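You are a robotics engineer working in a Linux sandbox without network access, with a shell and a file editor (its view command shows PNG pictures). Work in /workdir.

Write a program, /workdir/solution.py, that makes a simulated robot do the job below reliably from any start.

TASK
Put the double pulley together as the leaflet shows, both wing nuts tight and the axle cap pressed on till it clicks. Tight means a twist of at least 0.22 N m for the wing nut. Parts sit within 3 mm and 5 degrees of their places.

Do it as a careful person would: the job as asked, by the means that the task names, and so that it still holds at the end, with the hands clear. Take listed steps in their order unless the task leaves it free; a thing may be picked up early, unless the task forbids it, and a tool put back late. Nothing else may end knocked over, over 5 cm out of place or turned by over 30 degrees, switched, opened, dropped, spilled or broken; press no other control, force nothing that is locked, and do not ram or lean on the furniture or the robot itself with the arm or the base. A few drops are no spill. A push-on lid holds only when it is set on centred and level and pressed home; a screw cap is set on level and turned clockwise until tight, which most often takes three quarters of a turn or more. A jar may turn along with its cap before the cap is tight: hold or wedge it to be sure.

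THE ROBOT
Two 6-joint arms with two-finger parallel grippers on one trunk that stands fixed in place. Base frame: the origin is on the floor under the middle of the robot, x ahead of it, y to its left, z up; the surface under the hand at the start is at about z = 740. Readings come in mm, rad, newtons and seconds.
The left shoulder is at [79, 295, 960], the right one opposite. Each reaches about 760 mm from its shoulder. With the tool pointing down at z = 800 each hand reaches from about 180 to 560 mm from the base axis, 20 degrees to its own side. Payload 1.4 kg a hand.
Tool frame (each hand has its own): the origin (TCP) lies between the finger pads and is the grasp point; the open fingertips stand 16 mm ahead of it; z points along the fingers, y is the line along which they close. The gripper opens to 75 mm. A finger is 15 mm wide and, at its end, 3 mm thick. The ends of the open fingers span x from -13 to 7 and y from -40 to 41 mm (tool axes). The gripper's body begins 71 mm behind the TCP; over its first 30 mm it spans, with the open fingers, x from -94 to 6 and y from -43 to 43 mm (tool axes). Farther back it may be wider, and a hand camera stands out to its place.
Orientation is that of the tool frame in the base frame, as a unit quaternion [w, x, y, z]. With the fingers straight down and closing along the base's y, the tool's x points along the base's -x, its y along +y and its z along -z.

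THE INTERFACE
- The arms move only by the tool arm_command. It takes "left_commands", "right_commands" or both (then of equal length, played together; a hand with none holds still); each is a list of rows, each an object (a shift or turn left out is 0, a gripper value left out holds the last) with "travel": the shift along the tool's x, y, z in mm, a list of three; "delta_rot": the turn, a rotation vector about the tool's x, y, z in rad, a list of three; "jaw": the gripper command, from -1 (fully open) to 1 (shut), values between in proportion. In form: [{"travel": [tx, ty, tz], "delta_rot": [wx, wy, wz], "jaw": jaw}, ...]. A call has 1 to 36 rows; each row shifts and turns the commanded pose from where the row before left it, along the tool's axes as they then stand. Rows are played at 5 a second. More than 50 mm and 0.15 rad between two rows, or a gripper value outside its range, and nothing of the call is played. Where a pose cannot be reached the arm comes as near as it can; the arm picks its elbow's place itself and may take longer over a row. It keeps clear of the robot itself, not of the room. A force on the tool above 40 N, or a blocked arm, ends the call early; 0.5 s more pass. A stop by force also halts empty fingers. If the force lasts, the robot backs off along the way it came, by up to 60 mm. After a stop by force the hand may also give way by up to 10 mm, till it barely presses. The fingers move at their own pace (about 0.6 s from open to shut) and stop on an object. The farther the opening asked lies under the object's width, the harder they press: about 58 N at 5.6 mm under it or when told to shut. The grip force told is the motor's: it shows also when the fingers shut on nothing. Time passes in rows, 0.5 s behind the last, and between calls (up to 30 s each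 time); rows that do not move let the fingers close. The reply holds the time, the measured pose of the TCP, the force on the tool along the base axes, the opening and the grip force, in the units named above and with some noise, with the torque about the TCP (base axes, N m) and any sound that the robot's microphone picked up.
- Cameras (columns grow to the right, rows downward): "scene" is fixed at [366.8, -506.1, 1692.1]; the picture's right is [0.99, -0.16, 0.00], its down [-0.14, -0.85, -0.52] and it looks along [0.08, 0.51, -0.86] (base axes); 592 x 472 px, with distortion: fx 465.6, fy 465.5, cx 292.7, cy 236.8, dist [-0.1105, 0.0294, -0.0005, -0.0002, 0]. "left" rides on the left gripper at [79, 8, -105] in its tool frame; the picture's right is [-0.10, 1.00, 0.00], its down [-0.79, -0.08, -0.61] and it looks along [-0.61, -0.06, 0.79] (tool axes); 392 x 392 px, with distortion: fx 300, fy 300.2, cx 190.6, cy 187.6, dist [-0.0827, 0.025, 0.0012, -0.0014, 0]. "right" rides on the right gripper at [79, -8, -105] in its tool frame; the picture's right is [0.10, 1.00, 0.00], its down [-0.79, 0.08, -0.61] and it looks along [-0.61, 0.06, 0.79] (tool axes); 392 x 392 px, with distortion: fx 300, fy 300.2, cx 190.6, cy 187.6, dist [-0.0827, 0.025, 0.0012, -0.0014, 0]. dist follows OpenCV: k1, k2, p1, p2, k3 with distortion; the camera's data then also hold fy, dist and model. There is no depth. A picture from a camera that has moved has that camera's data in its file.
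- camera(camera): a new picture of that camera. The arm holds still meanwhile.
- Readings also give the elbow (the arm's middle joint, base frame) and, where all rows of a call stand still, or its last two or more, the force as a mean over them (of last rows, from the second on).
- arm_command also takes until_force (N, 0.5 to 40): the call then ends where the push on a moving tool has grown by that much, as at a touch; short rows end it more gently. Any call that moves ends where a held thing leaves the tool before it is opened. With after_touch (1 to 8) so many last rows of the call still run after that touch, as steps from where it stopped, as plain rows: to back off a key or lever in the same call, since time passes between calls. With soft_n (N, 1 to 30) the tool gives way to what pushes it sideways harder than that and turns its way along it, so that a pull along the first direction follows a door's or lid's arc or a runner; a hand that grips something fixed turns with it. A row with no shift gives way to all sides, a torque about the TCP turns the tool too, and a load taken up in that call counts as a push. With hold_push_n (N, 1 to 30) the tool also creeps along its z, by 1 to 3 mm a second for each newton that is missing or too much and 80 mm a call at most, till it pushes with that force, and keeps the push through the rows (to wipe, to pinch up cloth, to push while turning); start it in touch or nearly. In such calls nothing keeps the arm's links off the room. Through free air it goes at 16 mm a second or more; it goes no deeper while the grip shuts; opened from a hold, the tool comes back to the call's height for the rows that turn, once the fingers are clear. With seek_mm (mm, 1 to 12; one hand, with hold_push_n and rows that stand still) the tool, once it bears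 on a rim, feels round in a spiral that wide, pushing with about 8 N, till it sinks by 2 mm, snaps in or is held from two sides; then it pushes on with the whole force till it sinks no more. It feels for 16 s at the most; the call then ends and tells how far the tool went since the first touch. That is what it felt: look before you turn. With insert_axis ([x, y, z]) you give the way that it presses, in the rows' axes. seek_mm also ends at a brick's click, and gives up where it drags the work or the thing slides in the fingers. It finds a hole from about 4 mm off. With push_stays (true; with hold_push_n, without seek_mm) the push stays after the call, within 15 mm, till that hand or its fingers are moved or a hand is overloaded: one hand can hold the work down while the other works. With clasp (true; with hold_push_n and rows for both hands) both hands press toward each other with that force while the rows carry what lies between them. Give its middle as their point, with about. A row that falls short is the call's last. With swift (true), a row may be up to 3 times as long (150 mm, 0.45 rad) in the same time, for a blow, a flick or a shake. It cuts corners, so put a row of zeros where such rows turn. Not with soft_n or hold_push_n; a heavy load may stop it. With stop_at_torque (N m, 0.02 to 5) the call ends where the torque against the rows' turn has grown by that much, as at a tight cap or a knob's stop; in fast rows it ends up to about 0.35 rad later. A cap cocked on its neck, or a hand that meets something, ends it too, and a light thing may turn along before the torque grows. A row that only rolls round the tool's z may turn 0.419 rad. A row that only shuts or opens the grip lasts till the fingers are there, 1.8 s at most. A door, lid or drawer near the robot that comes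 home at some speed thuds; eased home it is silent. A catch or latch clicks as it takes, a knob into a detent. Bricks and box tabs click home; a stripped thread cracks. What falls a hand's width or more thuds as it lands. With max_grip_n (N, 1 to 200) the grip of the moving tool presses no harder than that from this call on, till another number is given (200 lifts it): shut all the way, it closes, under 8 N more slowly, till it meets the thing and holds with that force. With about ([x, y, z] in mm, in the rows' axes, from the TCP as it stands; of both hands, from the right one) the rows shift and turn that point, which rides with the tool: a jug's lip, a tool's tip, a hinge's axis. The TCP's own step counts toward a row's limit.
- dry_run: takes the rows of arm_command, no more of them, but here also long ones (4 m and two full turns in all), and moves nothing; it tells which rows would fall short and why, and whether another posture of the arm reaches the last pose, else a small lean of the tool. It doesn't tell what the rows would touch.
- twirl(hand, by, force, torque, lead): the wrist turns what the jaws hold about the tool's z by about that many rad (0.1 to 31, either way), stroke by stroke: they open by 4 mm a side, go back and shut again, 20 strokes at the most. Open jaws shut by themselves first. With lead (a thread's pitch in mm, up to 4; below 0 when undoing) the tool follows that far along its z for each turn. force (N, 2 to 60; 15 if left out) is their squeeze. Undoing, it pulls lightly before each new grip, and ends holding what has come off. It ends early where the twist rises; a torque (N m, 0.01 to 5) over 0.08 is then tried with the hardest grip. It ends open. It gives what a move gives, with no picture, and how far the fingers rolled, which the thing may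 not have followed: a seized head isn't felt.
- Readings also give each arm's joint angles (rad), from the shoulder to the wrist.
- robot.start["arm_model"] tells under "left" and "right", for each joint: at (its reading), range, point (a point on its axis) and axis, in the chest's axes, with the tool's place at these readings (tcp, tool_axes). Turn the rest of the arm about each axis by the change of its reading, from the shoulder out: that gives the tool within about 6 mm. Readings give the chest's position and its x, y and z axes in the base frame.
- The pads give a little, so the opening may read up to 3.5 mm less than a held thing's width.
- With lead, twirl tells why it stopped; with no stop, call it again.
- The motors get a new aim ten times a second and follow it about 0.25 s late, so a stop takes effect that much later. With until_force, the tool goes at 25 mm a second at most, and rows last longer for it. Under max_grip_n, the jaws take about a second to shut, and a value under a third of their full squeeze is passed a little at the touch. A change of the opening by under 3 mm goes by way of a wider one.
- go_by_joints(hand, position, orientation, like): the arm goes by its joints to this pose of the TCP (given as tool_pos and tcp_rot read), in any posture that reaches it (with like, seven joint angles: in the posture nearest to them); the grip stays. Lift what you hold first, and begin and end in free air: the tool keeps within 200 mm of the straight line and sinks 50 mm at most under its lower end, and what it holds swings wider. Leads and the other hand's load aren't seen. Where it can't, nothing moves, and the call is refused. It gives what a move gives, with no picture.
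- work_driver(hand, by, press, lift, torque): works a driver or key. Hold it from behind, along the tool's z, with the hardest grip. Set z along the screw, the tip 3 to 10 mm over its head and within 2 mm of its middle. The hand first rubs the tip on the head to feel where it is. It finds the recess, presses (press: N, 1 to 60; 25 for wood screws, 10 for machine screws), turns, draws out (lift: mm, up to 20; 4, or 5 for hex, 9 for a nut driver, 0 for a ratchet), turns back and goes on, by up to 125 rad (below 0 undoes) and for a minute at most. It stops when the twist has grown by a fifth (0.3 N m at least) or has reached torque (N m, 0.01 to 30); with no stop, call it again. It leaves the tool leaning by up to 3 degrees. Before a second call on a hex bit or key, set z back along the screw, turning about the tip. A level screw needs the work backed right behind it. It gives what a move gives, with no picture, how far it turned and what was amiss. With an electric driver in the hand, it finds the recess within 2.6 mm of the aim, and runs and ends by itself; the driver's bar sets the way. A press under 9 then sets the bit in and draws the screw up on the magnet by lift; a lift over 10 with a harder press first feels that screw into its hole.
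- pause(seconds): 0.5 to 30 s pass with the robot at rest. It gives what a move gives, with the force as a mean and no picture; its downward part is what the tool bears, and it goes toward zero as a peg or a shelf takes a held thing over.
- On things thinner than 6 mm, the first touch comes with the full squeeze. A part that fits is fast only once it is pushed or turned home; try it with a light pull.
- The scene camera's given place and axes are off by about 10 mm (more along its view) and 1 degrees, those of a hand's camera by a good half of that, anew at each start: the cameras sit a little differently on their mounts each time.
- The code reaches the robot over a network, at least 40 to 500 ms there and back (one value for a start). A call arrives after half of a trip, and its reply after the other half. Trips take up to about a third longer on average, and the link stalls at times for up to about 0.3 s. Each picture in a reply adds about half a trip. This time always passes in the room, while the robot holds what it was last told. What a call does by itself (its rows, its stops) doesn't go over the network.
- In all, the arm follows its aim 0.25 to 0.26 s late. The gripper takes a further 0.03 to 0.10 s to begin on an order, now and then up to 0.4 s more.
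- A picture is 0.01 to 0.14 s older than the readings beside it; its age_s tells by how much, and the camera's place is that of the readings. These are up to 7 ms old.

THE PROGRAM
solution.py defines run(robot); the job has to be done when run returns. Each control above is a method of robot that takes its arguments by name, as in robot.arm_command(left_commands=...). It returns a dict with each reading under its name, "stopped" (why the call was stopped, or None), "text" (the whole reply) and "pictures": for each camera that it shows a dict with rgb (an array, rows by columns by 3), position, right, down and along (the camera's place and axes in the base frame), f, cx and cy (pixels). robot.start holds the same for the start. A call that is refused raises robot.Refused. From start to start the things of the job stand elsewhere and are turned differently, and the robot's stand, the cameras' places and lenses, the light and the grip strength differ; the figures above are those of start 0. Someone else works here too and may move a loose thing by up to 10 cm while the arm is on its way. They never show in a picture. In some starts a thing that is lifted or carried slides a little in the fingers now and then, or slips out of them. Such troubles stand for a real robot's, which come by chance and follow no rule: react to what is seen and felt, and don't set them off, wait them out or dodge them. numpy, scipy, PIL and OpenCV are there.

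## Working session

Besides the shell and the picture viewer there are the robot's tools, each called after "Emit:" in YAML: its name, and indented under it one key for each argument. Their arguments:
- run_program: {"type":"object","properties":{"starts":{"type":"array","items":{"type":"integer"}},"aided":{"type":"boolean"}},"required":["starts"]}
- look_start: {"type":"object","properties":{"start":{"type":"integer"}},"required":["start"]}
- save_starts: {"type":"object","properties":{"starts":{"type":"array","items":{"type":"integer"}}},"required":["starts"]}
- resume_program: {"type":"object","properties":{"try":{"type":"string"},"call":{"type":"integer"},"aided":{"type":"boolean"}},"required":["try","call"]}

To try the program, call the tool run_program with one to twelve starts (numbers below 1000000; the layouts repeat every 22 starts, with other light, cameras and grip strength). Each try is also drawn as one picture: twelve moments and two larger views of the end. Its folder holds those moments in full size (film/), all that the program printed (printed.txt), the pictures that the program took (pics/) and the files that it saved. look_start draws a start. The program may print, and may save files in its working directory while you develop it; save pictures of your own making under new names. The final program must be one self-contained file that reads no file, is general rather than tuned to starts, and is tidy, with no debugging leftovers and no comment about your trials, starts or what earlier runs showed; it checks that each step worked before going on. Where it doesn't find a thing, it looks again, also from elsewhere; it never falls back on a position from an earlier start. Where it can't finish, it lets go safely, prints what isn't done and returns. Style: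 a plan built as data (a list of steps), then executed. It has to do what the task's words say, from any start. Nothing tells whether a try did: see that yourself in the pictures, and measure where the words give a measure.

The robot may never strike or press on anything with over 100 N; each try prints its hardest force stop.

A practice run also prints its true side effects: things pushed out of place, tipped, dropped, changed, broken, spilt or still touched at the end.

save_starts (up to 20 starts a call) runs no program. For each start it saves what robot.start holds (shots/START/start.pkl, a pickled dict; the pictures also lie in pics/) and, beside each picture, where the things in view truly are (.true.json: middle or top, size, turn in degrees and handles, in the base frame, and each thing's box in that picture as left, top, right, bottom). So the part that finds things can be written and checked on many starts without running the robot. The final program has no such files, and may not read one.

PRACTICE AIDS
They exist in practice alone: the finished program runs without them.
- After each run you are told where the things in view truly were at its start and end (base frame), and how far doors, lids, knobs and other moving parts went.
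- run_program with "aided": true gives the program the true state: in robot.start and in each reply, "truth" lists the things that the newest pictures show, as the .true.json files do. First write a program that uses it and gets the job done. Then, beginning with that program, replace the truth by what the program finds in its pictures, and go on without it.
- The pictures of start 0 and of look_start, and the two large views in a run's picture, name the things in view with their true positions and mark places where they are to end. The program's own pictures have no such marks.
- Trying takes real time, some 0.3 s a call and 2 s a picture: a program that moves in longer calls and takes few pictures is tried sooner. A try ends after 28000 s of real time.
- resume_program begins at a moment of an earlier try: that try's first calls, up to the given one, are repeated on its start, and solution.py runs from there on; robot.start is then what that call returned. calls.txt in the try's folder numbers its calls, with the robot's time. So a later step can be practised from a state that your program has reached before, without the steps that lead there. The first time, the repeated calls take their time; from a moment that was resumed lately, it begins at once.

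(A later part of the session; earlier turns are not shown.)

```bash
cd /workdir; cat src/c_view.py src/cc_shapes.py src/d_find.py
```

```text
# --------------------------------------------------------------------------- pictures

class View:
    """A picture of a hand's camera, with the means to go between pixels and places."""

    def __init__(self, arm, picture, joints):
        self.arm, self.joints, self.opening = arm, joints, arm.opening
        self.rgb = np.asarray(picture["rgb"])
        self.focal = np.array([picture["f"], picture.get("fy", picture["f"])])
        self.centre = np.array([picture["cx"], picture["cy"]])
        self.distortion = np.array(picture.get("dist", np.zeros(5)), float)
        self.relocate()

    def relocate(self):
        self.tool = Pose(*self.arm.true_tool(self.joints))
        self.camera = self.tool @ self.arm.true_mount

    def pixels(self, points):
        seen = (np.asarray(points, float) - self.camera.p) @ self.camera.R
        x, y = np.moveaxis(np.clip(seen[..., :2] / np.maximum(seen[..., 2:], 1e-3), -1.5, 1.5), -1, 0)
        k1, k2, p1, p2, _ = self.distortion
        r = x * x + y * y
        radial = 1 + k1 * r + k2 * r * r
        return np.stack([x * radial + 2 * p1 * x * y + p2 * (r + 2 * x * x),
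                         y * radial + 2 * p2 * x * y + p1 * (r + 2 * y * y)], -1) * self.focal + self.centre

    def sights(self, pixels):
        """Directions, in the camera's axes, in which these pixels look."""
        pixels = np.asarray(pixels, float)
        flat = cv2.undistortPoints(((pixels - self.centre) / self.focal).reshape(-1, 1, 2), np.eye(3), self.distortion)
        return np.c_[flat[:, 0], np.ones(len(flat))].reshape(pixels.shape[:-1] + (3,))

    def lift(self, pixels, z):
        """Where the lines of sight through these pixels meet the level z."""
        rays = self.sights(pixels) @ self.camera.R.T
        return self.camera.p + rays * ((z - self.camera.p[2]) / rays[..., 2:])

    def sample(self, points):
        pixels = self.pixels(points).astype(np.float32)
        seen = cv2.remap(self.rgb.astype(np.float32), pixels.reshape(-1, pixels.shape[-2], 2), None,
                         cv2.INTER_CUBIC, borderMode=cv2.BORDER_REPLICATE)
        return seen.clip(0).reshape(pixels.shape[:-1] + (3,))

    def colours(self, points):
        """The picture's colours at these places, on a logarithmic scale."""
        return np.log(self.sample(points) + 8)

    def shows(self, points):
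        """Whether places are in the picture and not behind the hand's own fingers."""
        pixels = self.pixels(points)
        inside = (pixels > 1).all(-1) & (pixels < np.array(self.rgb.shape[1::-1]) - 2).all(-1)
        eye = self.arm.true_mount.p
        x, y, z = np.moveaxis(self.tool.inverse()(points) - eye, -1, 0)
        x, z = np.minimum(x, -1e-3), np.maximum(z, 1e-3)
        enter = (7.5 - eye[0]) / x
        leave = np.minimum((TIP + 0.5 - eye[2]) / z, (eye[0] - eye[2] + 22) / (z - x))
        depth = TIP - eye[2] - enter * z
        thickness = 4.5 + np.maximum(0.25 * depth, 0.5 * depth - 4)
        finger = ((enter < np.minimum(leave, 1)) & (np.abs(eye[1] + leave * y) > self.opening / 2 - 0.7)
                  & (np.abs(eye[1] + enter * y) < self.opening / 2 + thickness))
        return inside & ~finger & (depth < 72)

    def steepness(self, points):
        """Sine of the angle at which the camera looks down on places, and their distance."""
        ray = self.camera.p - points
        distance = np.linalg.norm(ray, axis=-1)
        return ray[..., 2] / distance, distance


def level_grid(centre, half, step=1.0):
    """Places on a level square; rows go along y, columns along x."""
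    offsets = np.arange(-half, half + step / 2, step)
    return centre + np.stack([*np.meshgrid(offsets, offsets), np.zeros((len(offsets),) * 2)], -1)


# --------------------------------------------------------------------------- the parts' shapes

TABLE, TRAY_FLOOR, RAILS = 740.0, 744.0, 758.0
BORE, POST, POST_SPACING = 4.15, 4.0, 50.0        # radii of the holes and the posts
POST_TOP = {-1: 52.0, 0: 48.0, 1: 52.0}


class Solid:
    """An upright prism over the hull of circles (x, radius) on the x axis, or such a hole."""

    def __init__(self, circles, bottom, top, hole=False):
        self.circles, self.bottom, self.top, self.hole = np.array(circles, float), bottom, top, hole
        x, radius = self.circles.T
        ways = direction(np.linspace(0, 2 * np.pi, 361))
        outermost = np.argmax(ways[:, :1] * x + radius, 1)
        rim = ways * radius[outermost, None] + np.outer(x[outermost], [1, 0, 0])
        along = np.r_[0, np.cumsum(np.linalg.norm(np.diff(rim, axis=0), axis=1))]
        stops = np.linspace(0, along[-1], int(4 * np.sqrt(along[-1])), endpoint=False)
        self.points = np.array([np.interp(stops, along, column) for column in rim.T]).T
        self.normals = direction(np.interp(stops, along, np.linspace(0, 2 * np.pi, 361)))

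    def moved(self, x, z, reverse=False):
        return Solid(self.circles * [-1 if reverse else 1, 1] + [x, 0], self.bottom + z, self.top + z, self.hole)

    def edges(self, eye):
        """Points and level normals of the outline that is seen from the eye."""
        if self.hole:
            return self.points + (self.top + 0.01) * UP, self.normals
        facing = np.sum(self.normals * (eye - self.points), 1) > 0
        points = [self.points + self.top * UP, self.points[facing] + self.bottom * UP]
        normals = [self.normals, self.normals[facing]]
        heights = np.arange(self.bottom + 2, self.top - 1, 2.0)
        for index in np.flatnonzero(facing != np.roll(facing, 1)):
            points.append(self.points[index] + np.outer(heights, UP))
            normals.append(np.tile(self.normals[index], (len(heights), 1)))
        return np.concatenate(points), np.concatenate(normals)

    def hides(self, points, eye):
        hidden = np.zeros(len(points), bool)
        for z in [] if self.hole else np.linspace(self.bottom, self.top, 2 + int(self.top - self.bottom) // 4):
            crossing = points + (eye - points) * (z - points[:, 2:]) / (eye[2] - points[:, 2:])
            outside = crossing @ self.normals.T - np.sum(self.points * self.normals, 1)
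            hidden |= (z >= points[:, 2]) & (outside.max(1) < -0.3)
        return hidden


def disc(radius, bottom, top, x=0.0, hole=False):
    return Solid([(x, radius)], bottom, top, hole)


PLATE = Solid([(-POST_SPACING, 14), (0, 29.5), (POST_SPACING, 14)], 0, 4)
PLATE_HOLES = [disc(BORE, 0, 4, post * POST_SPACING, hole=True) for post in (-1, 0, 1)]
SHAPES = {
    "frame": [PLATE] + [disc(POST, 4, top - 0.6, post * POST_SPACING) for post, top in POST_TOP.items()],
    "cheek plate": [PLATE, *PLATE_HOLES],
    "eye plate": [PLATE, *PLATE_HOLES, disc(14, 0, 4, 74), disc(7.3, 0, 4, 74, hole=True),
                  disc(21, 0, 4, -82), disc(13, 0, 4, -82, hole=True)],
    "spacer": [disc(8, 0, 14), disc(BORE, 0, 14, hole=True)],
    "wheel": [disc(26, 0, 13), disc(BORE, 0, 13, hole=True)],
    "wing nut": [disc(7.5, 0, 11), disc(4, 0, 11, hole=True),
                 Solid([(-17, 1.7), (-10, 1.7)], 10, 19), Solid([(10, 1.7), (17, 1.7)], 10, 19)],
    "cap": [disc(9, 0, 12)],
}


def visible_edges(view, solids, pose, covers):
    """The edges of solids at a pose that a view shows; covers are other (solids, pose) in the way."""
    eye = pose.inverse()(view.camera.p)
    edges = [solid.edges(eye) for solid in solids]
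    points = pose(np.concatenate([points for points, _ in edges]))
    normals = np.concatenate([normals for _, normals in edges]) @ pose.R.T
    seen = view.shows(points)
    for others, other_pose in [(solids, pose), *covers]:
        to_other = other_pose.inverse()
        for solid in others:
            seen[seen] = ~solid.hides(to_other(points[seen]), to_other(view.camera.p))
    return points[seen], normals[seen]


def edge_strength(view, points, normals, offsets):
    """How much of an edge the picture has at each offset across each edge point, from 0 to 1."""
    colours = view.sample(points[:, None] + normals[:, None] * offsets[:, None])
    blur = 0.3 / (offsets[1] - offsets[0])
    slope = np.linalg.norm(ndimage.gaussian_filter1d(colours, blur, axis=1, order=1), axis=-1) * blur
    slope /= ndimage.gaussian_filter1d(colours.mean(-1), 5 * blur, axis=1) + 25
    return slope / (ndimage.maximum_filter1d(slope, int(12 * blur), axis=1) + 0.04)


def fit_outline(views, solids, pose, reach=4.0, turn=0.0, rise=0.0, covers=()):
    """Slides, turns and raises a shape till its edges lie on those of the views.

    Returns the pose and the mean strength of the edges there.
    """
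    size = max(np.abs(solid.points).max() for solid in solids)
    middle = pose(UP * max(solid.top for solid in solids) / 2)
    ray = (views[0].camera.p - middle) / (views[0].camera.p - middle)[2]
    step, span = 0.1, 1.5 * reach + size * turn + 3
    offsets = np.arange(-span, span, step)
    strengths, effects = [np.zeros((1, len(offsets)))], [np.zeros((1, 4))]
    for view in views:
        points, normals = visible_edges(view, solids, pose, covers)
        if len(points):
            strengths.append(edge_strength(view, points, normals, offsets))
            sight = (view.camera.p - points) / (view.camera.p - points)[:, 2:]
            effects.append(np.c_[normals[:, :2], np.cross(points - pose.p, normals)[:, 2] / size,
                                 np.sum(normals * (ray - sight), 1)])
    strengths, effects = np.concatenate(strengths), np.concatenate(effects)
    limits, best = np.array([reach, reach, turn * size, rise]), np.zeros(4)
    rows = np.arange(len(effects))
    for pitch, extent in (([0.5, 0.5, 0.6, 1.5], limits), ([0.2, 0.2, 0.2, 0.5], [0.6, 0.6, 0.6, 1.5]),
                          ([0.05, 0.05, 0.07, 0.2], [0.2, 0.2, 0.21, 0.6])):
        ranges = [np.arange(-round(e / p), round(e / p) + 1) * p * (limit > 0) for p, e, limit in zip(pitch, extent, limits)]
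        trials = best + np.stack(np.meshgrid(*map(np.unique, ranges)), -1).reshape(-1, 4)
        scores = np.concatenate([
            strengths[rows, np.rint((part @ effects.T + span) / step).astype(int).clip(0, len(offsets) - 1)].mean(1)
            for part in np.array_split(trials, len(trials) // 2000 + 1)])
        best = trials[np.argmax(scores)]
    return Pose(pose.p + at_height(best, 0) + best[3] * ray, spin(2, best[2] / size) @ pose.R), scores.max()


# --------------------------------------------------------------------------- finding things

BORE_LEVEL = 756.0              # about the height of the holes of parts that lie about
AROUND = direction(np.arange(32) * np.pi / 16)


def survey_grid(view):
    """A level grid over what a view sees of the table, and where on it the view is good."""
    grid = level_grid(at_height(view.lift([view.centre[0], 110], BORE_LEVEL), BORE_LEVEL), 260)
    steep, distance = view.steepness(grid)
    return grid, view.shows(grid) & (steep > 0.45) & (distance < 400)


def ring_offsets(radius, count=12):
    return np.round(radius * direction(np.arange(count) * 2 * np.pi / count)[:, 1::-1]).astype(int)


def peaks(score, least, spacing=9):
    return map(tuple, np.argwhere((score == ndimage.maximum_filter(score, spacing)) & (score > least)))


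def centre_bore(view, place):
    """Centres on a dark hole. Gives its place, its radius and how far from round it is."""
    radii = np.arange(1.5, 6.6, 0.1)
    shape = np.c_[AROUND[:, :2], np.ones(len(AROUND))]
    place, spoke = np.array(place, float), np.arange(len(AROUND))
    for _ in range(4):
        light = np.exp(view.colours(place + AROUND[:, None] * radii[:, None]).max(-1))
        half = (light[:, :8].mean() + light[:, 38:48].mean(1)) / 2
        index = np.argmax(light > half[:, None], 1).clip(1)
        before, after = light[spoke, index - 1], light[spoke, index]
        edge = radii[index - 1] + 0.1 * np.clip((half - before) / (after - before + 1e-6), 0, 1)
        fit = np.linalg.lstsq(shape, edge, rcond=None)[0]
        place[:2] += fit[:2]
    return place, fit[2], np.std(edge - shape @ fit)


@dataclass
class Sighting:
    """A part's hole (the cap's top) in one view."""
    view: View
    kind: str
    pixel: np.ndarray

    def place(self, z=None):
        return self.view.lift(self.pixel, BORE_LEVEL if z is None else z)


def bores_in(view):
    grid, good = survey_grid(view)
    light = view.colours(grid).max(-1)
    sharp = cv2.GaussianBlur(light, (0, 0), 0.7)
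    rim = np.min([np.roll(sharp, offset, (0, 1)) for offset in ring_offsets(6)], 0)
    score = (rim - cv2.GaussianBlur(light, (0, 0), 1.2)) * ndimage.binary_erosion(good, iterations=7)
    found = []
    for at in peaks(score, 0.35):
        place, radius, unround = centre_bore(view, grid[at])
        if unround < 0.35 and 2.9 < radius < 5.1:
            found.append(Sighting(view, "bore", view.pixels(place)))
    return found


def groups_of(sightings, gate):
    """Sorts sightings into groups that each show one thing."""
    groups, middles = [], []
    for sighting in sorted(sightings, key=lambda s: s.view.steepness(s.place())[1]):
        place = sighting.place()
        distances = [apart(place, np.mean(middle, 0)) for middle in middles]
        if distances and min(distances) < gate:
            groups[np.argmin(distances)].append(sighting)
            middles[np.argmin(distances)].append(place)
        else:
            groups.append([sighting])
            middles.append([place])
    return groups
```

```bash
cd /workdir; cat src/e_calibrate.py src/f_grasp.py
```

```text
# --------------------------------------------------------------------------- calibration

SWING_PLAY = 0.1 * DEG          # backlash of the first joint, which the readings do not show


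def fingertip_sights(views):
    """The directions in which a camera sees its hand's two open fingertips."""
    light = np.percentile([view.rgb.mean(2) for view in views], 75, axis=0).astype(np.float32)
    view, found = views[0], []
    for guess in view.pixels(view.tool(OPEN_TIPS)):
        left, top = (guess - [35, 40]).astype(int)
        patch = cv2.resize(light[top:top + 95, left:left + 70], None, fx=4, fy=4, interpolation=cv2.INTER_CUBIC)
        labels, _ = ndimage.label(patch < (np.percentile(patch, 5) + np.median(patch[:60])) / 2)
        rows, columns = np.nonzero(labels == np.bincount(labels[-1][labels[-1] > 0]).argmax())
        end = rows[12]
        found.append([left + (columns[rows < end + 8].mean() - 1.5) / 4, top + (end - 1.5) / 4])
    return view.sights(found)


def misses(points, sights):
    """Picture errors, in pixels, of points that are given in a camera's axes."""
    return 300 * (points[:, :2] / points[:, 2:] - sights[:, :2])


def calibrate_camera(arm, tips):
    def residuals(scores):
        arm.set_errors(scores)
        return np.r_[scores, misses(arm.true_mount.inverse()(OPEN_TIPS), tips).ravel() / 0.3]
    arm.set_errors(least_squares(residuals, arm.scores, rounds=3))


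def calibrate_wrist(arm, sightings):
    """Tries zero points for the wrist's joints, and keeps those at which the views agree best."""
    joints = np.array([s.view.joints for s in sightings])
    rays = np.array([s.view.sights(s.pixel) for s in sightings]) @ arm.true_mount.R.T
    kinds = np.array([s.kind for s in sightings])

    def agreement(wrist):
        arm.set_errors(np.r_[arm.scores[:3], wrist, arm.scores[6:]])
        place, axes = arm.true_tool(joints)
        eye, ray = place + axes @ arm.true_mount.p, np.einsum("nij,nj->ni", axes, rays)
        spots = eye + ray * (BORE_LEVEL - eye[:, 2:]) / ray[:, 2:]
        return np.sum(np.exp(-(apart(spots[:, None], spots) / 10) ** 2) * (kinds[:, None] == kinds))

    steps = np.linspace(-2.5, 2.5, 13)
    agreement(max(np.stack(np.meshgrid(steps, steps, steps), -1).reshape(-1, 3), key=agreement))


def adjust(arms, tips, groups, heights):
    """Bundle adjustment of both arms' errors and of the places of the groups of sightings.

    heights holds an expected height and its spread for each group. Returns the places.
    """
    views = list({id(s.view): s.view for group in groups for s in group}.values())
    expected, spread = np.array(heights).T
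    data = []
    for arm in arms:
        own = [(index, s) for index, group in enumerate(groups) for s in group if s.view.arm is arm]
        data.append((arm, np.array([index for index, _ in own], int),
                     np.array([views.index(s.view) for _, s in own], int),
                     np.array([s.view.joints for _, s in own]).reshape(-1, 6),
                     np.array([s.view.sights(s.pixel) for _, s in own]).reshape(-1, 3)))
    cuts = np.cumsum([ERROR_COUNT, ERROR_COUNT, len(views)])

    def errors(x):
        *scores, play, places = np.split(x, cuts)
        seen, others = [], [*scores, play, (places[2::3] - expected) / spread]
        for own_scores, (arm, thing, view, joints, sights) in zip(scores, data):
            arm.set_errors(own_scores)
            tool, axes = arm.true_tool(joints + np.outer(play[view], [SWING_PLAY, 0, 0, 0, 0, 0]))
            to_camera = arm.true_mount.inverse()
            seen.append(misses(to_camera(np.einsum("ni,nij->nj", places.reshape(-1, 3)[thing] - tool, axes)), sights))
            others.append(misses(to_camera(OPEN_TIPS), tips[arm.name]).ravel() / 0.3)
        return np.concatenate(seen), np.concatenate(others)

    def residuals(x):
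        seen, others = errors(x)
        return np.r_[(seen * weights[:, None]).ravel(), others]

    x = np.r_[arms[0].scores, arms[1].scores, np.zeros(len(views)),
              np.ravel([np.median([s.place(z) for s in group], 0) for group, z in zip(groups, expected)])]
    for scale in (12, 6, 3, 1.5, 1, 1):
        weights = 2 / np.hypot(1, np.linalg.norm(errors(x)[0], axis=1) / scale)
        x = least_squares(residuals, x)
    adjust.last = np.linalg.norm(errors(x)[0], axis=1)
    return x[cuts[-1]:].reshape(-1, 3)


# --------------------------------------------------------------------------- choosing grasps

@dataclass(frozen=True)
class Grip:
    width: float                # across which the fingers close
    tip: float                  # height of the fingertips over the part's underside
    lengthwise: bool = False    # the pads must lie along the part's length


GRIPS = {
    "frame": Grip(8, 24), "spacer": Grip(16, 0), "wheel": Grip(52, 0), "cap": Grip(18, 0),
    "wing nut": Grip(16, 0, True), "eye plate": Grip(59, -6, True), "cheek plate": Grip(59, -6, True),
}
CAMERA_BODY, CAMERA_SIZE = np.array([81.5, 0.0, -128.0]), 22.0
LEANS = np.array([0, 6, 11, 18, 25, 32, 38, 43, 47, 51]) * DEG
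SLIGHT_LEAN = 12 * DEG


@dataclass(eq=False)
class Part:
    kind: str
    pose: Pose                  # of the middle of its underside
    fitted: list = field(default_factory=list)      # solids of the parts that were put on it

    @property
    def solids(self):
        return SHAPES[self.kind] + self.fitted

    def outline(self):
        return self.pose(np.concatenate([solid.points + solid.top * UP for solid in self.solids]))


@dataclass
class Tray:
    pose: Pose                  # of its middle, at the height of its rim
    half: np.ndarray            # half its length and width

    def rim(self):
        corners = np.array([[1, 1], [-1, 1], [-1, -1], [1, -1], [1, 1]])
        square = np.array([np.interp(np.arange(0, 4, 1 / 80), range(5), column) for column in corners.T]).T
        return self.pose(np.pad(np.r_[square * self.half, square * (self.half - 4)], ((0, 0), (0, 1))))

    def holds(self, points):
        return (np.abs(self.pose.inverse()(points)[..., :2]) < self.half).all(-1)


def clearance(tool, opening, obstacles):
    """Roughly how far the fingers and the camera stay from obstacles, given by their top edges."""
    local = tool.inverse()(obstacles)
    x, y, z = local.T
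    up = TIP - z
    outside = opening / 2 + 3 + np.maximum(0.15 * up, 0.42 * up - 10)
    fingers = np.max([x - 7, (z - 22 - x) * 0.7, -up, (np.abs(y) - outside) * 0.9], 0)
    return min(fingers.min(), np.linalg.norm(local - CAMERA_BODY, axis=1).min() - CAMERA_SIZE)


@dataclass
class Grasp:
    arm: Arm
    held: Pose                  # the part, seen from the tool
    opening: float              # of the fingers on their way down
    makeshift: bool             # good enough to shift the part, but not to fit it
    cost: float

    def tool_for(self, pose):
        return pose @ self.held.inverse()


def grasp_cost(arm, tool, opening, obstacles):
    """Small for a tool pose that is well within reach and clear of other things."""
    room = arm.room(tool)
    if room < 0:
        return np.inf
    tight = max(0.0, 5 - clearance(tool, opening, obstacles))
    return 0.06 * tight ** 2 + 2 * max(0.0, 0.2 - room)


def approaches(part, outward):
    """Headings, leans and side leans from which a part can be gripped, and how askew it then lies."""
    headings = outward + np.arange(-110, 111, 10) * DEG
    if not GRIPS[part.kind].lengthwise:
        return [(heading, lean, 0, 0) for heading in headings for lean in LEANS]
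    ways = [(part.pose.yaw + turn, lean, side * DEG, 0) for turn in (0, np.pi) for lean in LEANS
            for side in ((0,) if part.kind == "wing nut" else (0, 5, -5, 10, -10))]
    if part.kind == "wing nut":
        ways += [(heading, lean, 0, abs(wrapped(heading - part.pose.yaw, np.pi)))
                 for heading in headings for lean in LEANS[LEANS > SLIGHT_LEAN]]
    return ways


def grasps(arms, part, obstacles):
    """The ways to take hold of a part, the best one first."""
    grip, found = GRIPS[part.kind], []
    for arm in arms:
        outward = arm.bearing_of(part.pose.p)
        for heading, lean, side, skew in approaches(part, outward):
            axes = attitude(heading, lean) @ spin(0, side)
            height = grip.tip + TIP * np.cos(lean) + 6.5 * np.sin(lean)
            effort = 2 * (lean + abs(side)) + (lean > SLIGHT_LEAN) + skew + 0.1 * abs(wrapped(heading - outward))
            for spare, depth, penalty in ((18, 0.6, 0), (10, 0.6, 0.15), (18, 1.05, 0.5)):
                tool = Pose(part.pose.p + height * UP - depth * TIP * at_height(axes[:, 2], 0), axes)
                opening = min(FULL_OPENING, max(grip.width, 38 * np.sin(skew)) + spare)
                cost = grasp_cost(arm, tool, opening, obstacles) + effort + penalty + apart(tool.p, arm.base.p) / 1000
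                if cost < np.inf:
                    found.append(Grasp(arm, tool.inverse() @ part.pose, opening, lean > SLIGHT_LEAN, cost))
    return sorted(found, key=lambda grasp: grasp.cost)
```

```bash
cd /workdir; cat src/g_handle.py; cat dev/hooks.py dev/mk.sh dev/wrap.py 2>/dev/null; ls dev tmp | head -120
```

```text
# --------------------------------------------------------------------------- handling parts

WORK_SPOT = np.array([290.0, 0.0, TABLE])
HOVER = 32.0                    # height over a grasp from which the part is looked at
GOOD_FIT = 0.33                 # least strength of an outline that is really there
TAP_OFFSETS = [np.zeros(3)] * 2 + [radius * direction(2.4 * count) for count, radius in enumerate(np.linspace(0.8, 2.4, 14))]


def turn_range(part):
    return 0.0 if part.kind in ("spacer", "wheel", "cap") else 5 * DEG


class Handling:
    """The two arms, what is known of the table, and the skills to shift parts on it."""

    def __init__(self, robot):
        self.arms = [Arm(robot, name) for name in ("left", "right")]
        self.parts, self.trays = [], []
        self.pulley = None

    def other(self, arm):
        return self.arms[arm is self.arms[0]]

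    def obstacles(self, *but):
        return np.concatenate([part.outline() for part in self.parts if part not in but]
                              + [tray.rim() for tray in self.trays] + [np.zeros((1, 3))])

    # Picking up and putting down

    def refit(self, view, part, covers=(), rise=0.0):
        pose, strength = fit_outline([view], part.solids, part.pose, 5, turn_range(part), rise, covers)
        if strength < GOOD_FIT:
            raise Lost(f"the {part.kind} is not where it was")
        part.pose = pose

    def refit_held(self, view, part, grasp):
        part.pose = view.tool @ grasp.held
        self.refit(view, part, rise=2.0 * (GRIPS[part.kind].tip != 0))
        grasp.held = view.tool.inverse() @ part.pose

    def pick_up(self, part, grasp):
        arm, grip = grasp.arm, GRIPS[part.kind]
        self.other(arm).park()
        arm.fly(grasp.tool_for(part.pose) + HOVER * UP, grasp.opening)
        self.refit(arm.look(), part)
        goal = grasp.tool_for(part.pose)
        on_floor = part.pose.p[2] + grip.tip < TRAY_FLOOR + 2
        for height in (16, 6 - min(grip.tip, 0)) if on_floor else (16, 7, 0):
            arm.steer(goal + height * UP)
        if on_floor:
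            arm.touch_down(16)
        arm.set_jaws(0)
        if not grip.width - 4 < arm.opening < (grip.width + 2 if part.kind != "wing nut" else 40):
            raise Lost(f"the fingers did not close on the {part.kind}")
        grasp.held = arm.pose.inverse() @ part.pose
        short = arm.pose.p[2] - goal.p[2]
        if on_floor and grip.tip == 0:
            grasp.held.p += arm.pose.R[2] * short * (short < 6.5)
            grasp.makeshift |= short >= 6.5
        across = at_height(arm.pose.R[:, 1], 0) @ arm.pose.R
        grasp.held.p -= across * grasp.held.p[1] / across[1]

    def put_down(self, part, grasp, pose):
        arm, goal = grasp.arm, grasp.tool_for(pose)
        arm.fly(goal + 25 * UP)
        arm.steer(goal + (7 - min(GRIPS[part.kind].tip, 0)) * UP)
        arm.touch_down(20)
        rest = arm.pose @ grasp.held
        part.pose = Pose(at_height(rest.p, pose.p[2]), spin(2, rest.yaw))
        arm.shift(4 * UP)
        arm.set_jaws(grasp.opening)
        arm.shift(HOVER * UP, travel=15)

    def free_spots(self, part, near, margin):
        """Places on the bare table with room for a part, the one nearest to a place first."""
        spots = np.array([(x, y, TABLE) for x in range(250, 520, 20) for y in range(-420, 421, 20)])
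        room = spatial.cKDTree(self.obstacles(part)[:, :2]).query(spots[:, :2])[0]
        spots = spots[(room > margin) & ~np.any([tray.holds(spots) for tray in self.trays] + [room < 0], 0)]
        return spots[np.argsort(apart(spots, near))]

    def bring_near(self, part, grasp):
        """Sets a held part down where the same hand can take it again from straight above."""
        arm, obstacles = grasp.arm, self.obstacles(part)
        size = apart(part.outline(), part.pose.p).max()
        for spot in self.free_spots(part, arm.base.p + 380 * direction(-0.3 * arm.side), size + 30):
            turns = np.arange(-60, 61, 20) * DEG + arm.bearing_of(spot) - bearing(-grasp.tool_for(Pose(spot)).R[:, 0])
            poses = [Pose(spot, spin(2, turn)) for turn in sorted(turns, key=lambda turn: abs(turn - turns[3]))]
            for pose in poses if 230 < apart(spot, arm.base.p) < 440 else []:
                if grasp_cost(arm, grasp.tool_for(pose), grasp.opening, obstacles) < 0.1:
                    return self.put_down(part, grasp, pose)
        raise Trouble(f"there is no room to set the {part.kind} down")

    def take(self, part):
        """Picks a part up so that it can be fitted, bringing it nearer first if need be."""
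        for _ in range(3):
            found = grasps(self.arms, part, self.obstacles(part))
            if not found:
                raise Trouble(f"the {part.kind} is out of reach")
            self.pick_up(part, found[0])
            if not found[0].makeshift:
                return found[0]
            self.bring_near(part, found[0])
        raise Trouble(f"no good hold was found on the {part.kind}")

    # Fitting parts

    def seat_turn(self, part, grasp, post, level):
        """How a held part is best turned against the frame for the hand to set it on a post."""
        obstacles = np.r_[self.obstacles(part, self.pulley), [
            point for point in self.pulley.outline()
            if apart(point, self.pulley.pose([post * POST_SPACING, 0, 0])) > POST + 1 and "plate" not in part.kind
        ] or np.zeros((0, 3))]

        def cost(turn):
            tool = grasp.tool_for(self.pulley.pose @ Pose([post * POST_SPACING, 0, level + 2], spin(2, turn)))
            return (grasp_cost(grasp.arm, tool, GRIPS[part.kind].width + 12, obstacles)
                    + 0.3 * abs(tool.R[:, 0] @ self.pulley.pose.R[:, 0]))

        return min(np.arange(0, 360, 180 if "plate" in part.kind else 10) * DEG, key=cost)

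    def line_up(self, part, grasp, over, offset):
        """Steers a held part by sight till it hangs just over the posts; over(gap) is the tool's pose for that."""
        arm, blind = grasp.arm, "plate" in part.kind

        def measure():
            view = arm.look()
            self.refit_held(view, part, grasp)
            self.refit(view, self.pulley, [(part.solids, part.pose)], rise=1.5)

        if blind:
            aside = over(0).R[:, 1] * np.sign((arm.base.p - over(0).p) @ over(0).R[:, 1])
            arm.steer(over(18) + 70 * at_height(aside, 0), travel=25)
            measure()
            arm.steer(over(16) + offset, travel=25)
        else:
            arm.steer(over(12) + offset)
            measure()
        arm.steer(over(6) + offset)
        arm.steer(over(2.5) + offset)
        for _ in range(4):
            if not blind:
                measure()
            if apart(arm.pose.p, over(0).p + offset) < 0.6:
                break
            arm.steer(over(2.5) + offset, level=True)

    def find_post(self, part, grasp, seat, top):
        """Taps a held part on a post till it slides on."""
        arm = grasp.arm

        def over(gap):
            return grasp.tool_for(self.pulley.pose @ Pose(at_height(seat.p, top + gap), seat.R))

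        arm.fly(over(26))
        for offset in TAP_OFFSETS:
            self.line_up(part, grasp, over, offset)
            arm.shift(-(arm.pose.p[2] - over(-8).p[2]) * UP, travel=2.5)
            gap = arm.pose.p[2] - over(0).p[2]
            if gap < -3.5:
                return
            if GRIPS[part.kind].tip == 0:
                sight = grasp.held.p - arm.true_mount.p
                grasp.held.p += sight * gap / sight[2]
            arm.shift(24 * UP)
        raise Trouble(f"the {part.kind} does not go onto its post")

    def slip_on(self, part, post, level):
        """Slips a part down a post, or a plate down all three, onto what is there already."""
        grasp = self.take(part)
        arm, turn = grasp.arm, self.seat_turn(part, grasp, post, level)
        seat = Pose([post * POST_SPACING, 0, level], spin(2, turn))
        self.find_post(part, grasp, seat, POST_TOP[1 if "plate" in part.kind else post])
        goal = grasp.tool_for(self.pulley.pose @ seat)
        while arm.pose.p[2] > goal.p[2] + 3:
            height = arm.pose.p[2]
            arm.steer(Pose(at_height(goal.p, max(height - 9, goal.p[2] + 1)), goal.R), travel=4)
            if arm.pose.p[2] > height - 0.7:
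                break
        if arm.pose.p[2] > goal.p[2] + 6 or apart(arm.pose.p, goal.p) > 6:
            raise Trouble(f"the {part.kind} does not go down its post")
        arm.set_jaws(GRIPS[part.kind].width + 12)
        self.parts.remove(part)
        self.pulley.fitted += [solid.moved(seat.p[0], level, np.cos(turn) < 0) for solid in part.solids]

    def set_out_frame(self):
        """Stands the frame crosswise between the arms."""
        frame = self.pulley
        spot = self.free_spots(frame, WORK_SPOT, 0)[0]
        obstacles = self.obstacles(frame)
        options = [(grasp, Pose(WORK_SPOT, spin(2, turn * np.pi / 2)))
                   for grasp in grasps(self.arms, frame, obstacles)[:150] for turn in (1, -1)]
        grasp, pose = min(options, key=lambda option: option[0].cost + grasp_cost(
            option[0].arm, option[0].tool_for(option[1]), option[0].opening, obstacles))
        self.pick_up(frame, grasp)
        self.put_down(frame, grasp, pose)
        self.refit(grasp.arm.look(), frame)

START=int(os.getcwd().split('start')[-1].split('_')[0])
KIND={'pulley frame':'frame','brass spacer':'spacer','pulley wheel':'wheel','axle cap':'cap','wing nut':'wing nut','eye plate':'eye plate','cheek plate':'cheek plate'}
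TRACE=open('trace.txt','w'); ROBOT=None
def tr(*a): print(f'[{ROBOT.n} {ROBOT.time:.0f}s]',*a,file=TRACE,flush=True)
def truepose(t):
    p=Pose(at_height(t['centre'],t['foot_top_z'][0]),spin(2,t['yaw']*DEG))
    return p@Pose([7.5,0,0]) if t['name']=='eye plate' else p
def _overlay(v,solids,pose,covers,name,k=2):
    im=cv2.resize(v.rgb,None,fx=k,fy=k,interpolation=cv2.INTER_CUBIC); P,N=visible_edges(v,solids,pose,covers)
    for u in (v.pixels(P)+.5)*k-.5: cv2.circle(im,(int(u[0]*16),int(u[1]*16)),14,(0,255,0),-1,cv2.LINE_AA,4)
    cv2.imwrite(name+'.jpg',im[:,:,::-1],[1,85])
_fit=fit_outline; os.makedirs('ov',exist_ok=True)
def fit_outline(views,solids,pose,reach=4.0,turn=0.0,rise=0.0,covers=()):
    p,s=_fit(views,solids,pose,reach,turn,rise,covers)
    kind=[k for k,v in SHAPES.items() if v[0] is solids[0] and v[1:2]==solids[1:2] and (len(v)==len(solids) or k=='frame')]; kind=kind[0] if kind else '?'
    tr('   fit',kind,p.p,'%.1f'%np.degrees(p.yaw),'d',p.p-pose.p,'%.1f'%np.degrees(wrapped(p.yaw-pose.yaw)),'s=%.2f'%s)
    if reach>0.5: _overlay(views[0],solids,p,covers,f'ov/{ROBOT.n:04d}_{kind.replace(" ","")}')
    return p,s
_play=Arm.play
def _p(a,aims,opening=None,**o):
    try: return _play(a,aims,opening,**o)
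    finally:
        r=a.reply; P=a.pose
        tr('     ',a.name[0],sys._getframe(3).f_code.co_name,len(aims),P.p,'h%.1f'%np.degrees(bearing(-P.R[:,0])),'lag',a.read_pose().p-a.aim.p,'F',a.force,'Mz',r[a.name+'_moment'][2],'w',a.opening,(r['stopped'] or '')[:110],[l for l in r['text'].split('\n') if 'sound' in l or 'reach' in l or 'heard' in l] or '')
Arm.play=_p
def traced(cls,*names):
    for n in names:
        def w(f=getattr(cls,n),n=n):
            def g(s,*a,**k):
                tr(n,*[x.kind if isinstance(x,Part) else f'{x.arm.name} held {x.held.p} lean {np.degrees(np.arccos(-x.held.R[2,2])):.0f} cost {x.cost:.2f}' if isinstance(x,Grasp) else x for x in a if not isinstance(x,(Pose,View)) and not callable(x)])
                return f(s,*a,**k)
            return g
        setattr(cls,n,w())
def from_truth(job,robot):
    for a,sc in zip(job.arms,SCORES[START]): a.set_errors(np.array(sc)); a.park()
    robot.camera(camera='scene'); T=robot.truth
    job.parts=[Part(KIND[t['name']],truepose(t)) for t in T if t['name'] in KIND]
    job.trays=[Tray(Pose(at_height(t['centre'],t['foot_top_z'][1]),spin(2,t['yaw']*DEG)),np.array(t['size'][:2])/2) for t in T if 'tray' in t['name']]
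    job.pulley=[p for p in job.parts if p.kind=='frame'][0]
def save(job,name):
    d=dict(parts=[(p.kind,p.pose.p,p.pose.R,[(x.circles,x.bottom,x.top,x.hole) for x in p.fitted]) for p in job.parts],trays=[(t.pose.p,t.pose.R,t.half) for t in job.trays],arms=[(a.scores,a.aim.p,a.aim.R,a.reading_bias,a.parked) for a in job.arms])
    pickle.dump(d,open(f'ck_{ROBOT.n}.pkl','wb')); print('checkpoint',name,ROBOT.n,ROBOT.time)
def load(job,path):
    d=pickle.load(open('/workdir/runs/'+path,'rb'))
    job.parts=[Part(k,Pose(p,R),[Solid(*x) for x in f]) for k,p,R,f in d['parts']]; job.trays=[Tray(Pose(p,R),h) for p,R,h in d['trays']]
    job.pulley=[p for p in job.parts if p.kind=='frame'][0]
    for a,(sc,p,R,b,pk) in zip(job.arms,d['arms']): a.set_errors(sc); a.aim=Pose(p,R); a.reading_bias=b; a.parked=pk
#!/bin/bash
cd /workdir
python - <<'P' > tmp/scores.py
import pickle
d=pickle.load(open('/workdir/tmp/scores.pkl','rb'))
print('SCORES=',{int(k.split('start')[1]):[s.round(4).tolist() for s in v[0]] for k,v in d.items()})
P
cat src/*.py dev/wrap.py tmp/scores.py dev/hooks.py $1 > solution.py


# ---- development wrapper
import pickle, time, os, sys, traceback
np.set_printoptions(precision=2, suppress=True, linewidth=220)
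class Logged:
    def __init__(s, robot):
        s.r = robot; s.start = robot.start; s.Refused = robot.Refused; s.n = 0
        s.f = open('log.pkl', 'wb'); pickle.dump(('start', None, robot.start), s.f); s.truth = robot.start.get('truth'); s.time = 0
    def __getattr__(s, name):
        def call(**k):
            r = getattr(s.r, name)(**k); s.n += 1; s.truth = r.get('truth', s.truth); s.time = r.get('time', s.time)
            pickle.dump((name, k, r), s.f); s.f.flush(); return r
        return call
dev:
base0.py
c1.py
c2.py
c3.py
c4.py
c5.py
c6.py
cap1.py
dims.py
e1.py
e2.py
e3.py
e4.py
f1.py
f2.py
g1.py
g2.py
g3.py
g4.py
h1.py
h2.py
h3.py
hooks.py
k1.py
k2.py
lay.py
ld.py
m.py
mk.sh
mont.py
p1.py
t1.py
t2.py
t3.py
t4.py
vis0.py
wrap.py
x1.py
x2.py
x3.py
x4.py
xbase.py
z1.py
z2.py

tmp:
a.png
a_4.pkl
b.png
bores.pkl
cal_005_start1.pkl
cal_005_start16.pkl
cal_005_start8.pkl
h.png
leaf.png
m0.png
m1.png
m2.png
m3.png
o1
o2
obs_005_start1.pkl
obs_005_start16.pkl
obs_005_start8.pkl
sc0.pkl
sc1.pkl
scores.pkl
scores.py
scores_old.pkl
wood.pkl
```

```bash
cd /workdir; for f in ld e4 g2 g3 g4 x4 p1 m; do echo "#### $f"; cat dev/$f.py; done; ls runs; du -sh runs
```

```text
#### ld
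import sys,glob,pickle,json,os
sys.path.insert(0,'/workdir/dev')
for _f in sorted(glob.glob('/workdir/src/*.py')): exec(compile(open(_f).read(),_f,'exec'))
from mont import montage
np.set_printoptions(precision=2,suppress=True,linewidth=220)
def readlog(run):
    L=[]
    with open(f'/workdir/runs/{run}/log.pkl','rb') as f:
        while True:
            try: L.append(pickle.load(f))
            except EOFError: return L
class Fake:
    def __init__(s,start): s.start=start
    def camera(s,camera): return s.next
def loadviews(run):
    L=readlog(run); r=Fake(L[0][2]); arms={n:Arm(r,n) for n in('left','right')}; V=[]; truth=list(L[0][2].get('truth',[]))
    for i,(n,k,x) in enumerate(L[1:]):
        for t in x.get('truth',[]):
            if not any(u['name']==t['name'] and u['centre']==t['centre'] for u in truth): truth.append(t)
        if n=='camera':
            if k['camera']=='scene': continue
            r.next=x; v=arms[k['camera']].look(); v.call=i+1; v.truth=x.get('truth'); V.append(v)
        elif 'left_tool_pos' in x:
            for a in arms.values(): a.reply=x
    return arms,V,truth
def marks(truth):
    M=[]
    for t in truth:
        c=np.array(t['centre']); foot,top=t['foot_top_z']; u=direction(t['yaw']*DEG); n=t['name']
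        if n=='brass spacer': M.append(('spacer',at_height(c,top)))
        if n=='pulley wheel': M.append(('wheel',at_height(c,top)))
        if n=='wing nut': M.append(('nut',at_height(c,foot+11)))
        if n=='axle cap': M.append(('cap',at_height(c,top)))
        if n=='cheek plate': M+=[('cheek',at_height(c+s*u,top)) for s in(-50,0,50)]
        if n=='eye plate': M+=[('eye',at_height(c+(s+7.5)*u,top)) for s in(-50,0,50)]+[('ring',at_height(c+81.5*u,top))]
    return M
RUNS=[os.path.basename(p) for p in sorted(glob.glob('/workdir/runs/007_*'))]
def calibrated(run):
    arms,V,truth=loadviews(run); sc,off=pickle.load(open('/workdir/tmp/scores.pkl','rb'))[run]
    for a,s in zip(arms.values(),sc): a.set_errors(s)
    for v in V: v.relocate()
    return arms,V,truth
def rgbat(v,P): return np.exp(v.colours(P))-8
def overlay(v,solids,pose,covers=(),k=3,pad=14,col=(0,255,0)):
    P,N=visible_edges(v,solids,pose,covers); uv=v.pixels(P); lo=np.maximum(uv.min(0)-pad,0).astype(int); hi=np.minimum(uv.max(0)+pad,392).astype(int)
    im=cv2.resize(v.rgb[lo[1]:hi[1],lo[0]:hi[0]],None,fx=k,fy=k,interpolation=cv2.INTER_CUBIC)
    for u in (uv-lo+.5)*k-.5: cv2.circle(im,(int(u[0]*16),int(u[1]*16)),14,col,-1,cv2.LINE_AA,4)
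    return im
KIND={'pulley frame':'frame','brass spacer':'spacer','pulley wheel':'wheel','axle cap':'cap','wing nut':'wing nut','eye plate':'eye plate','cheek plate':'cheek plate'}
def truepose(t):
    p=Pose(at_height(t['centre'],t['foot_top_z'][0]),spin(2,t['yaw']*DEG))
    return p@Pose([7.5,0,0]) if t['name']=='eye plate' else p
#### e4
SURVEY = [(-20,290,900,0,0,0),(-25,470,900,0,25,0),(-3,470,900,0,25,0),(19,470,900,0,25,0),(41,470,900,0,25,0),
 (50,430,880,85,0,0),(28,450,860,85,0,0),(6,430,890,85,0,0),(-16,450,860,85,0,0),(-30,420,880,0,0,0),(-8,470,850,-85,0,0),(14,430,890,-85,0,0),(36,470,850,-85,0,0),(58,430,890,-85,0,0),
 (55,290,900,0,0,0),(18,290,900,0,0,0),(10,500,830,0,40,0),(25,540,860,70,20,0),(0,540,860,-70,20,0)]
def run(robot):
    robot = Logged(robot); arms = [Arm(robot, n) for n in ('left', 'right')]
    for a in arms: a.park()
    for a in arms:
        for az, r, z, rel, lean, _ in SURVEY:
            az = -az*DEG*a.side; P = Pose(at_height(a.base.p + r*direction(az), z), attitude(az - rel*DEG*a.side, lean*DEG, az))
            a.go(P); a.wait(); a.look()
        a.park()
#### g2
exec(open('/workdir/dev/ld.py').read())
import time
res={}
for run in RUNS:
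    arms,V,truth=loadviews(run); M=marks(truth); P=np.array([m[1] for m in M]); t=time.time(); A=list(arms.values()); tips={}; S=[]
    for a in A:
        W=[v for v in V if v.arm is a]; tips[a.name]=fingertip_sights(W); calibrate_camera(a,tips[a.name])
        for v in W: v.relocate()
        s=[x for v in W for x in bores_in(v)]; calibrate_wrist(a,s)
        for v in W: v.relocate()
    S=[x for v in V for x in bores_in(v)]
    for gate in(20,6):
        G=groups_of(S,gate); X=adjust(A,tips,G,[(757,4)]*len(G))
        for v in V: v.relocate()
    k=[apart(P,x).argmin() for x in X]; E=X-P[k]; good=np.array([len(g)>2 for g in G])
    print(run,'%.0fs'%(time.time()-t),[sum(s.view.arm is a for s in S) for a in A],len(G),sum(m[0] not in('cap','ring') for m in M),'px',np.percentile(adjust.last,[50,90]),'err',E[good].mean(0),E[good].std(0),[np.degrees(a.errors['zero']) for a in A],[len(g) for g in G])
    # with true landmarks
    res[run]=([a.scores for a in A],E[good].mean(0))
pickle.dump(res,open('tmp/scores.pkl','wb'))
#### g3
exec(open('/workdir/dev/ld.py').read())
out=[];miss=[]
for run in RUNS:
    arms,V,truth=calibrated(run); M=marks(truth); P=np.array([m[1] for m in M])
    for n,v in enumerate(V):
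        hit=set()
        for s in bores_in(v):
            d=np.array([apart(s.place(p[2]),p) for p in P]); k=d.argmin(); X=s.place(P[k][2] if d[k]<6 else None); hit.add(k if d[k]<6 else -1)
            rings=np.array([v.colours(X+AROUND*rr) for rr in(1.5,5.2,6.3,10,12,14,20,32)])
            out.append(dict(run=run,n=n,h=v.arm.name,X=X,d=d[k],kind=M[k][0] if d[k]<6 else 'none',k=k,rings=rings,crop=rgbat(v,level_grid(X,24,0.75)),st=v.steepness(X)))
        for k,p in enumerate(P):
            st,ds=v.steepness(p)
            if k not in hit and st>0.47 and ds<390 and v.shows(p+8*AROUND).all(): miss.append(dict(kind=M[k][0],crop=rgbat(v,level_grid(p,24,0.75)),st=st,ds=ds))
pickle.dump((out,miss),open('tmp/bores.pkl','wb'))
#### g4
exec(open('/workdir/dev/ld.py').read())
old=pickle.load(open('tmp/scores_old.pkl','rb')); res={}
for run in RUNS[int(sys.argv[1])::2]:
    arms,V,truth=loadviews(run); A=list(arms.values()); M=marks(truth); P=np.array([m[1] for m in M])
    for a,s in zip(A,old[run][0]): a.set_errors(np.r_[s[:13],-1/3,1,s[13:]])
    for v in V: v.relocate()
    tips={a.name:fingertip_sights([v for v in V if v.arm is a]) for a in A}
    S=[x for v in V for x in bores_in(v)]; G={}
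    for s in S:
        d=np.array([apart(s.place(p[2]),p) for p in P])
        if d.min()<12: G.setdefault(d.argmin(),[]).append(s)
    k=list(G); G=list(G.values())
    X=adjust(A,tips,G,[(P[i][2],0.5) for i in k]); E=X-P[k]
    print(run[4:],'px',np.percentile(adjust.last,[50,90]),'err',E.mean(0),E.std(0),[np.r_[a.errors['tilt'],a.errors['sag']]/DEG for a in A])
    res[run]=([a.scores for a in A],E.mean(0))
pickle.dump(res,open(f'tmp/sc{sys.argv[1]}.pkl','wb'))
#### x4
traced(Handling,'pick_up','put_down','line_up','slip_on','find_post')
def run(robot):
    global ROBOT
    ROBOT=robot=Logged(robot); job=Handling(robot); from_truth(job,robot)
    job.set_out_frame(); save(job,'frame')
    for kind,post,level in[('spacer',-1,4),('spacer',1,4),('wheel',0,4),('eye plate',0,18),('spacer',-1,22),('spacer',1,22),('wheel',0,22),('cheek plate',0,36)]:
        part=min([p for p in job.parts if p.kind==kind],key=lambda p:apart(p.pose.p,WORK_SPOT))
        job.slip_on(part,post,level); save(job,kind)
    for a in job.arms: a.park()
    save(job,'end')
#### p1
exec(open('/workdir/dev/ld.py').read())
from lay import layout
import time
st=pickle.load(open('shots/0/start.pkl','rb')); arms=[Arm(Fake(st),n) for n in('left','right')]
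def rim(t):
    P=Pose(at_height(t['centre'],t['foot_top_z'][1]),spin(2,t['yaw']*DEG)); out=[]
    for inset in(0,4):
        a,b=t['size'][0]/2-inset,t['size'][1]/2-inset; u=np.linspace(-1,1,80)
        out+=[np.c_[u*a,0*u+s*b,0*u] for s in(1,-1)]+[np.c_[0*u+s*a,u*b,0*u] for s in(1,-1)]
    return P(np.concatenate(out))
for s in range(22):
    T=layout(s); parts=[Part(KIND[t['name']],truepose(t)) for t in T if t['name'] in KIND]; rims=[rim(t) for t in T if 'tray' in t['name']]; out=[]; t0=time.time()
    for p in parts:
        ob=np.concatenate([q.outline() for q in parts if q is not p]+rims); G=grasps(arms,p,ob)
        if not G: out.append(f'{p.kind}:NONE r={min(apart(p.pose.p,a.base.p) for a in arms):.0f}'); continue
        g=G[0]; c=clearance(g.tool_for(p.pose),g.opening,ob)
        out.append(f'{p.kind[:2]}{g.arm.name[0].upper()}{np.degrees(np.arccos(g.held.R[2,2]*-1)):.0f}'+(f'!{c:.1f}' if c<3 else ''))
    print(s,*out,'%.1fs'%(time.time()-t0))
#### m
import sys,glob,cv2,numpy as np
sys.path.insert(0,'/workdir/dev'); from mont import montage
# usage: m.py cols scale crop(x0,y0,x1,y1 fractions or -) files...
cols,scale,crop=int(sys.argv[1]),float(sys.argv[2]),sys.argv[3]; fs=sys.argv[4:]; ims=[]
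for f in fs:
    im=cv2.imread(f)[:,:,::-1]
    if crop!='-':
        a=np.array(list(map(float,crop.split(','))))*np.array(im.shape[1::-1]*2); a=a.astype(int); im=im[a[1]:a[3],a[0]:a[2]]
    ims.append(im)
montage(ims,'/workdir/tmp/a.png',cols,scale,[f.split('/')[-1][:18] for f in fs])
003_start4
004_start0
005_start1
005_start16
005_start8
006_start1
007_start0
007_start10
007_start11
007_start12
007_start13
007_start2
007_start3
007_start4
007_start5
007_start6
007_start7
007_start9
008_start10
009_start4
010_start4
011_start7
012_start2
012_start4
012_start7
716M	runs
```

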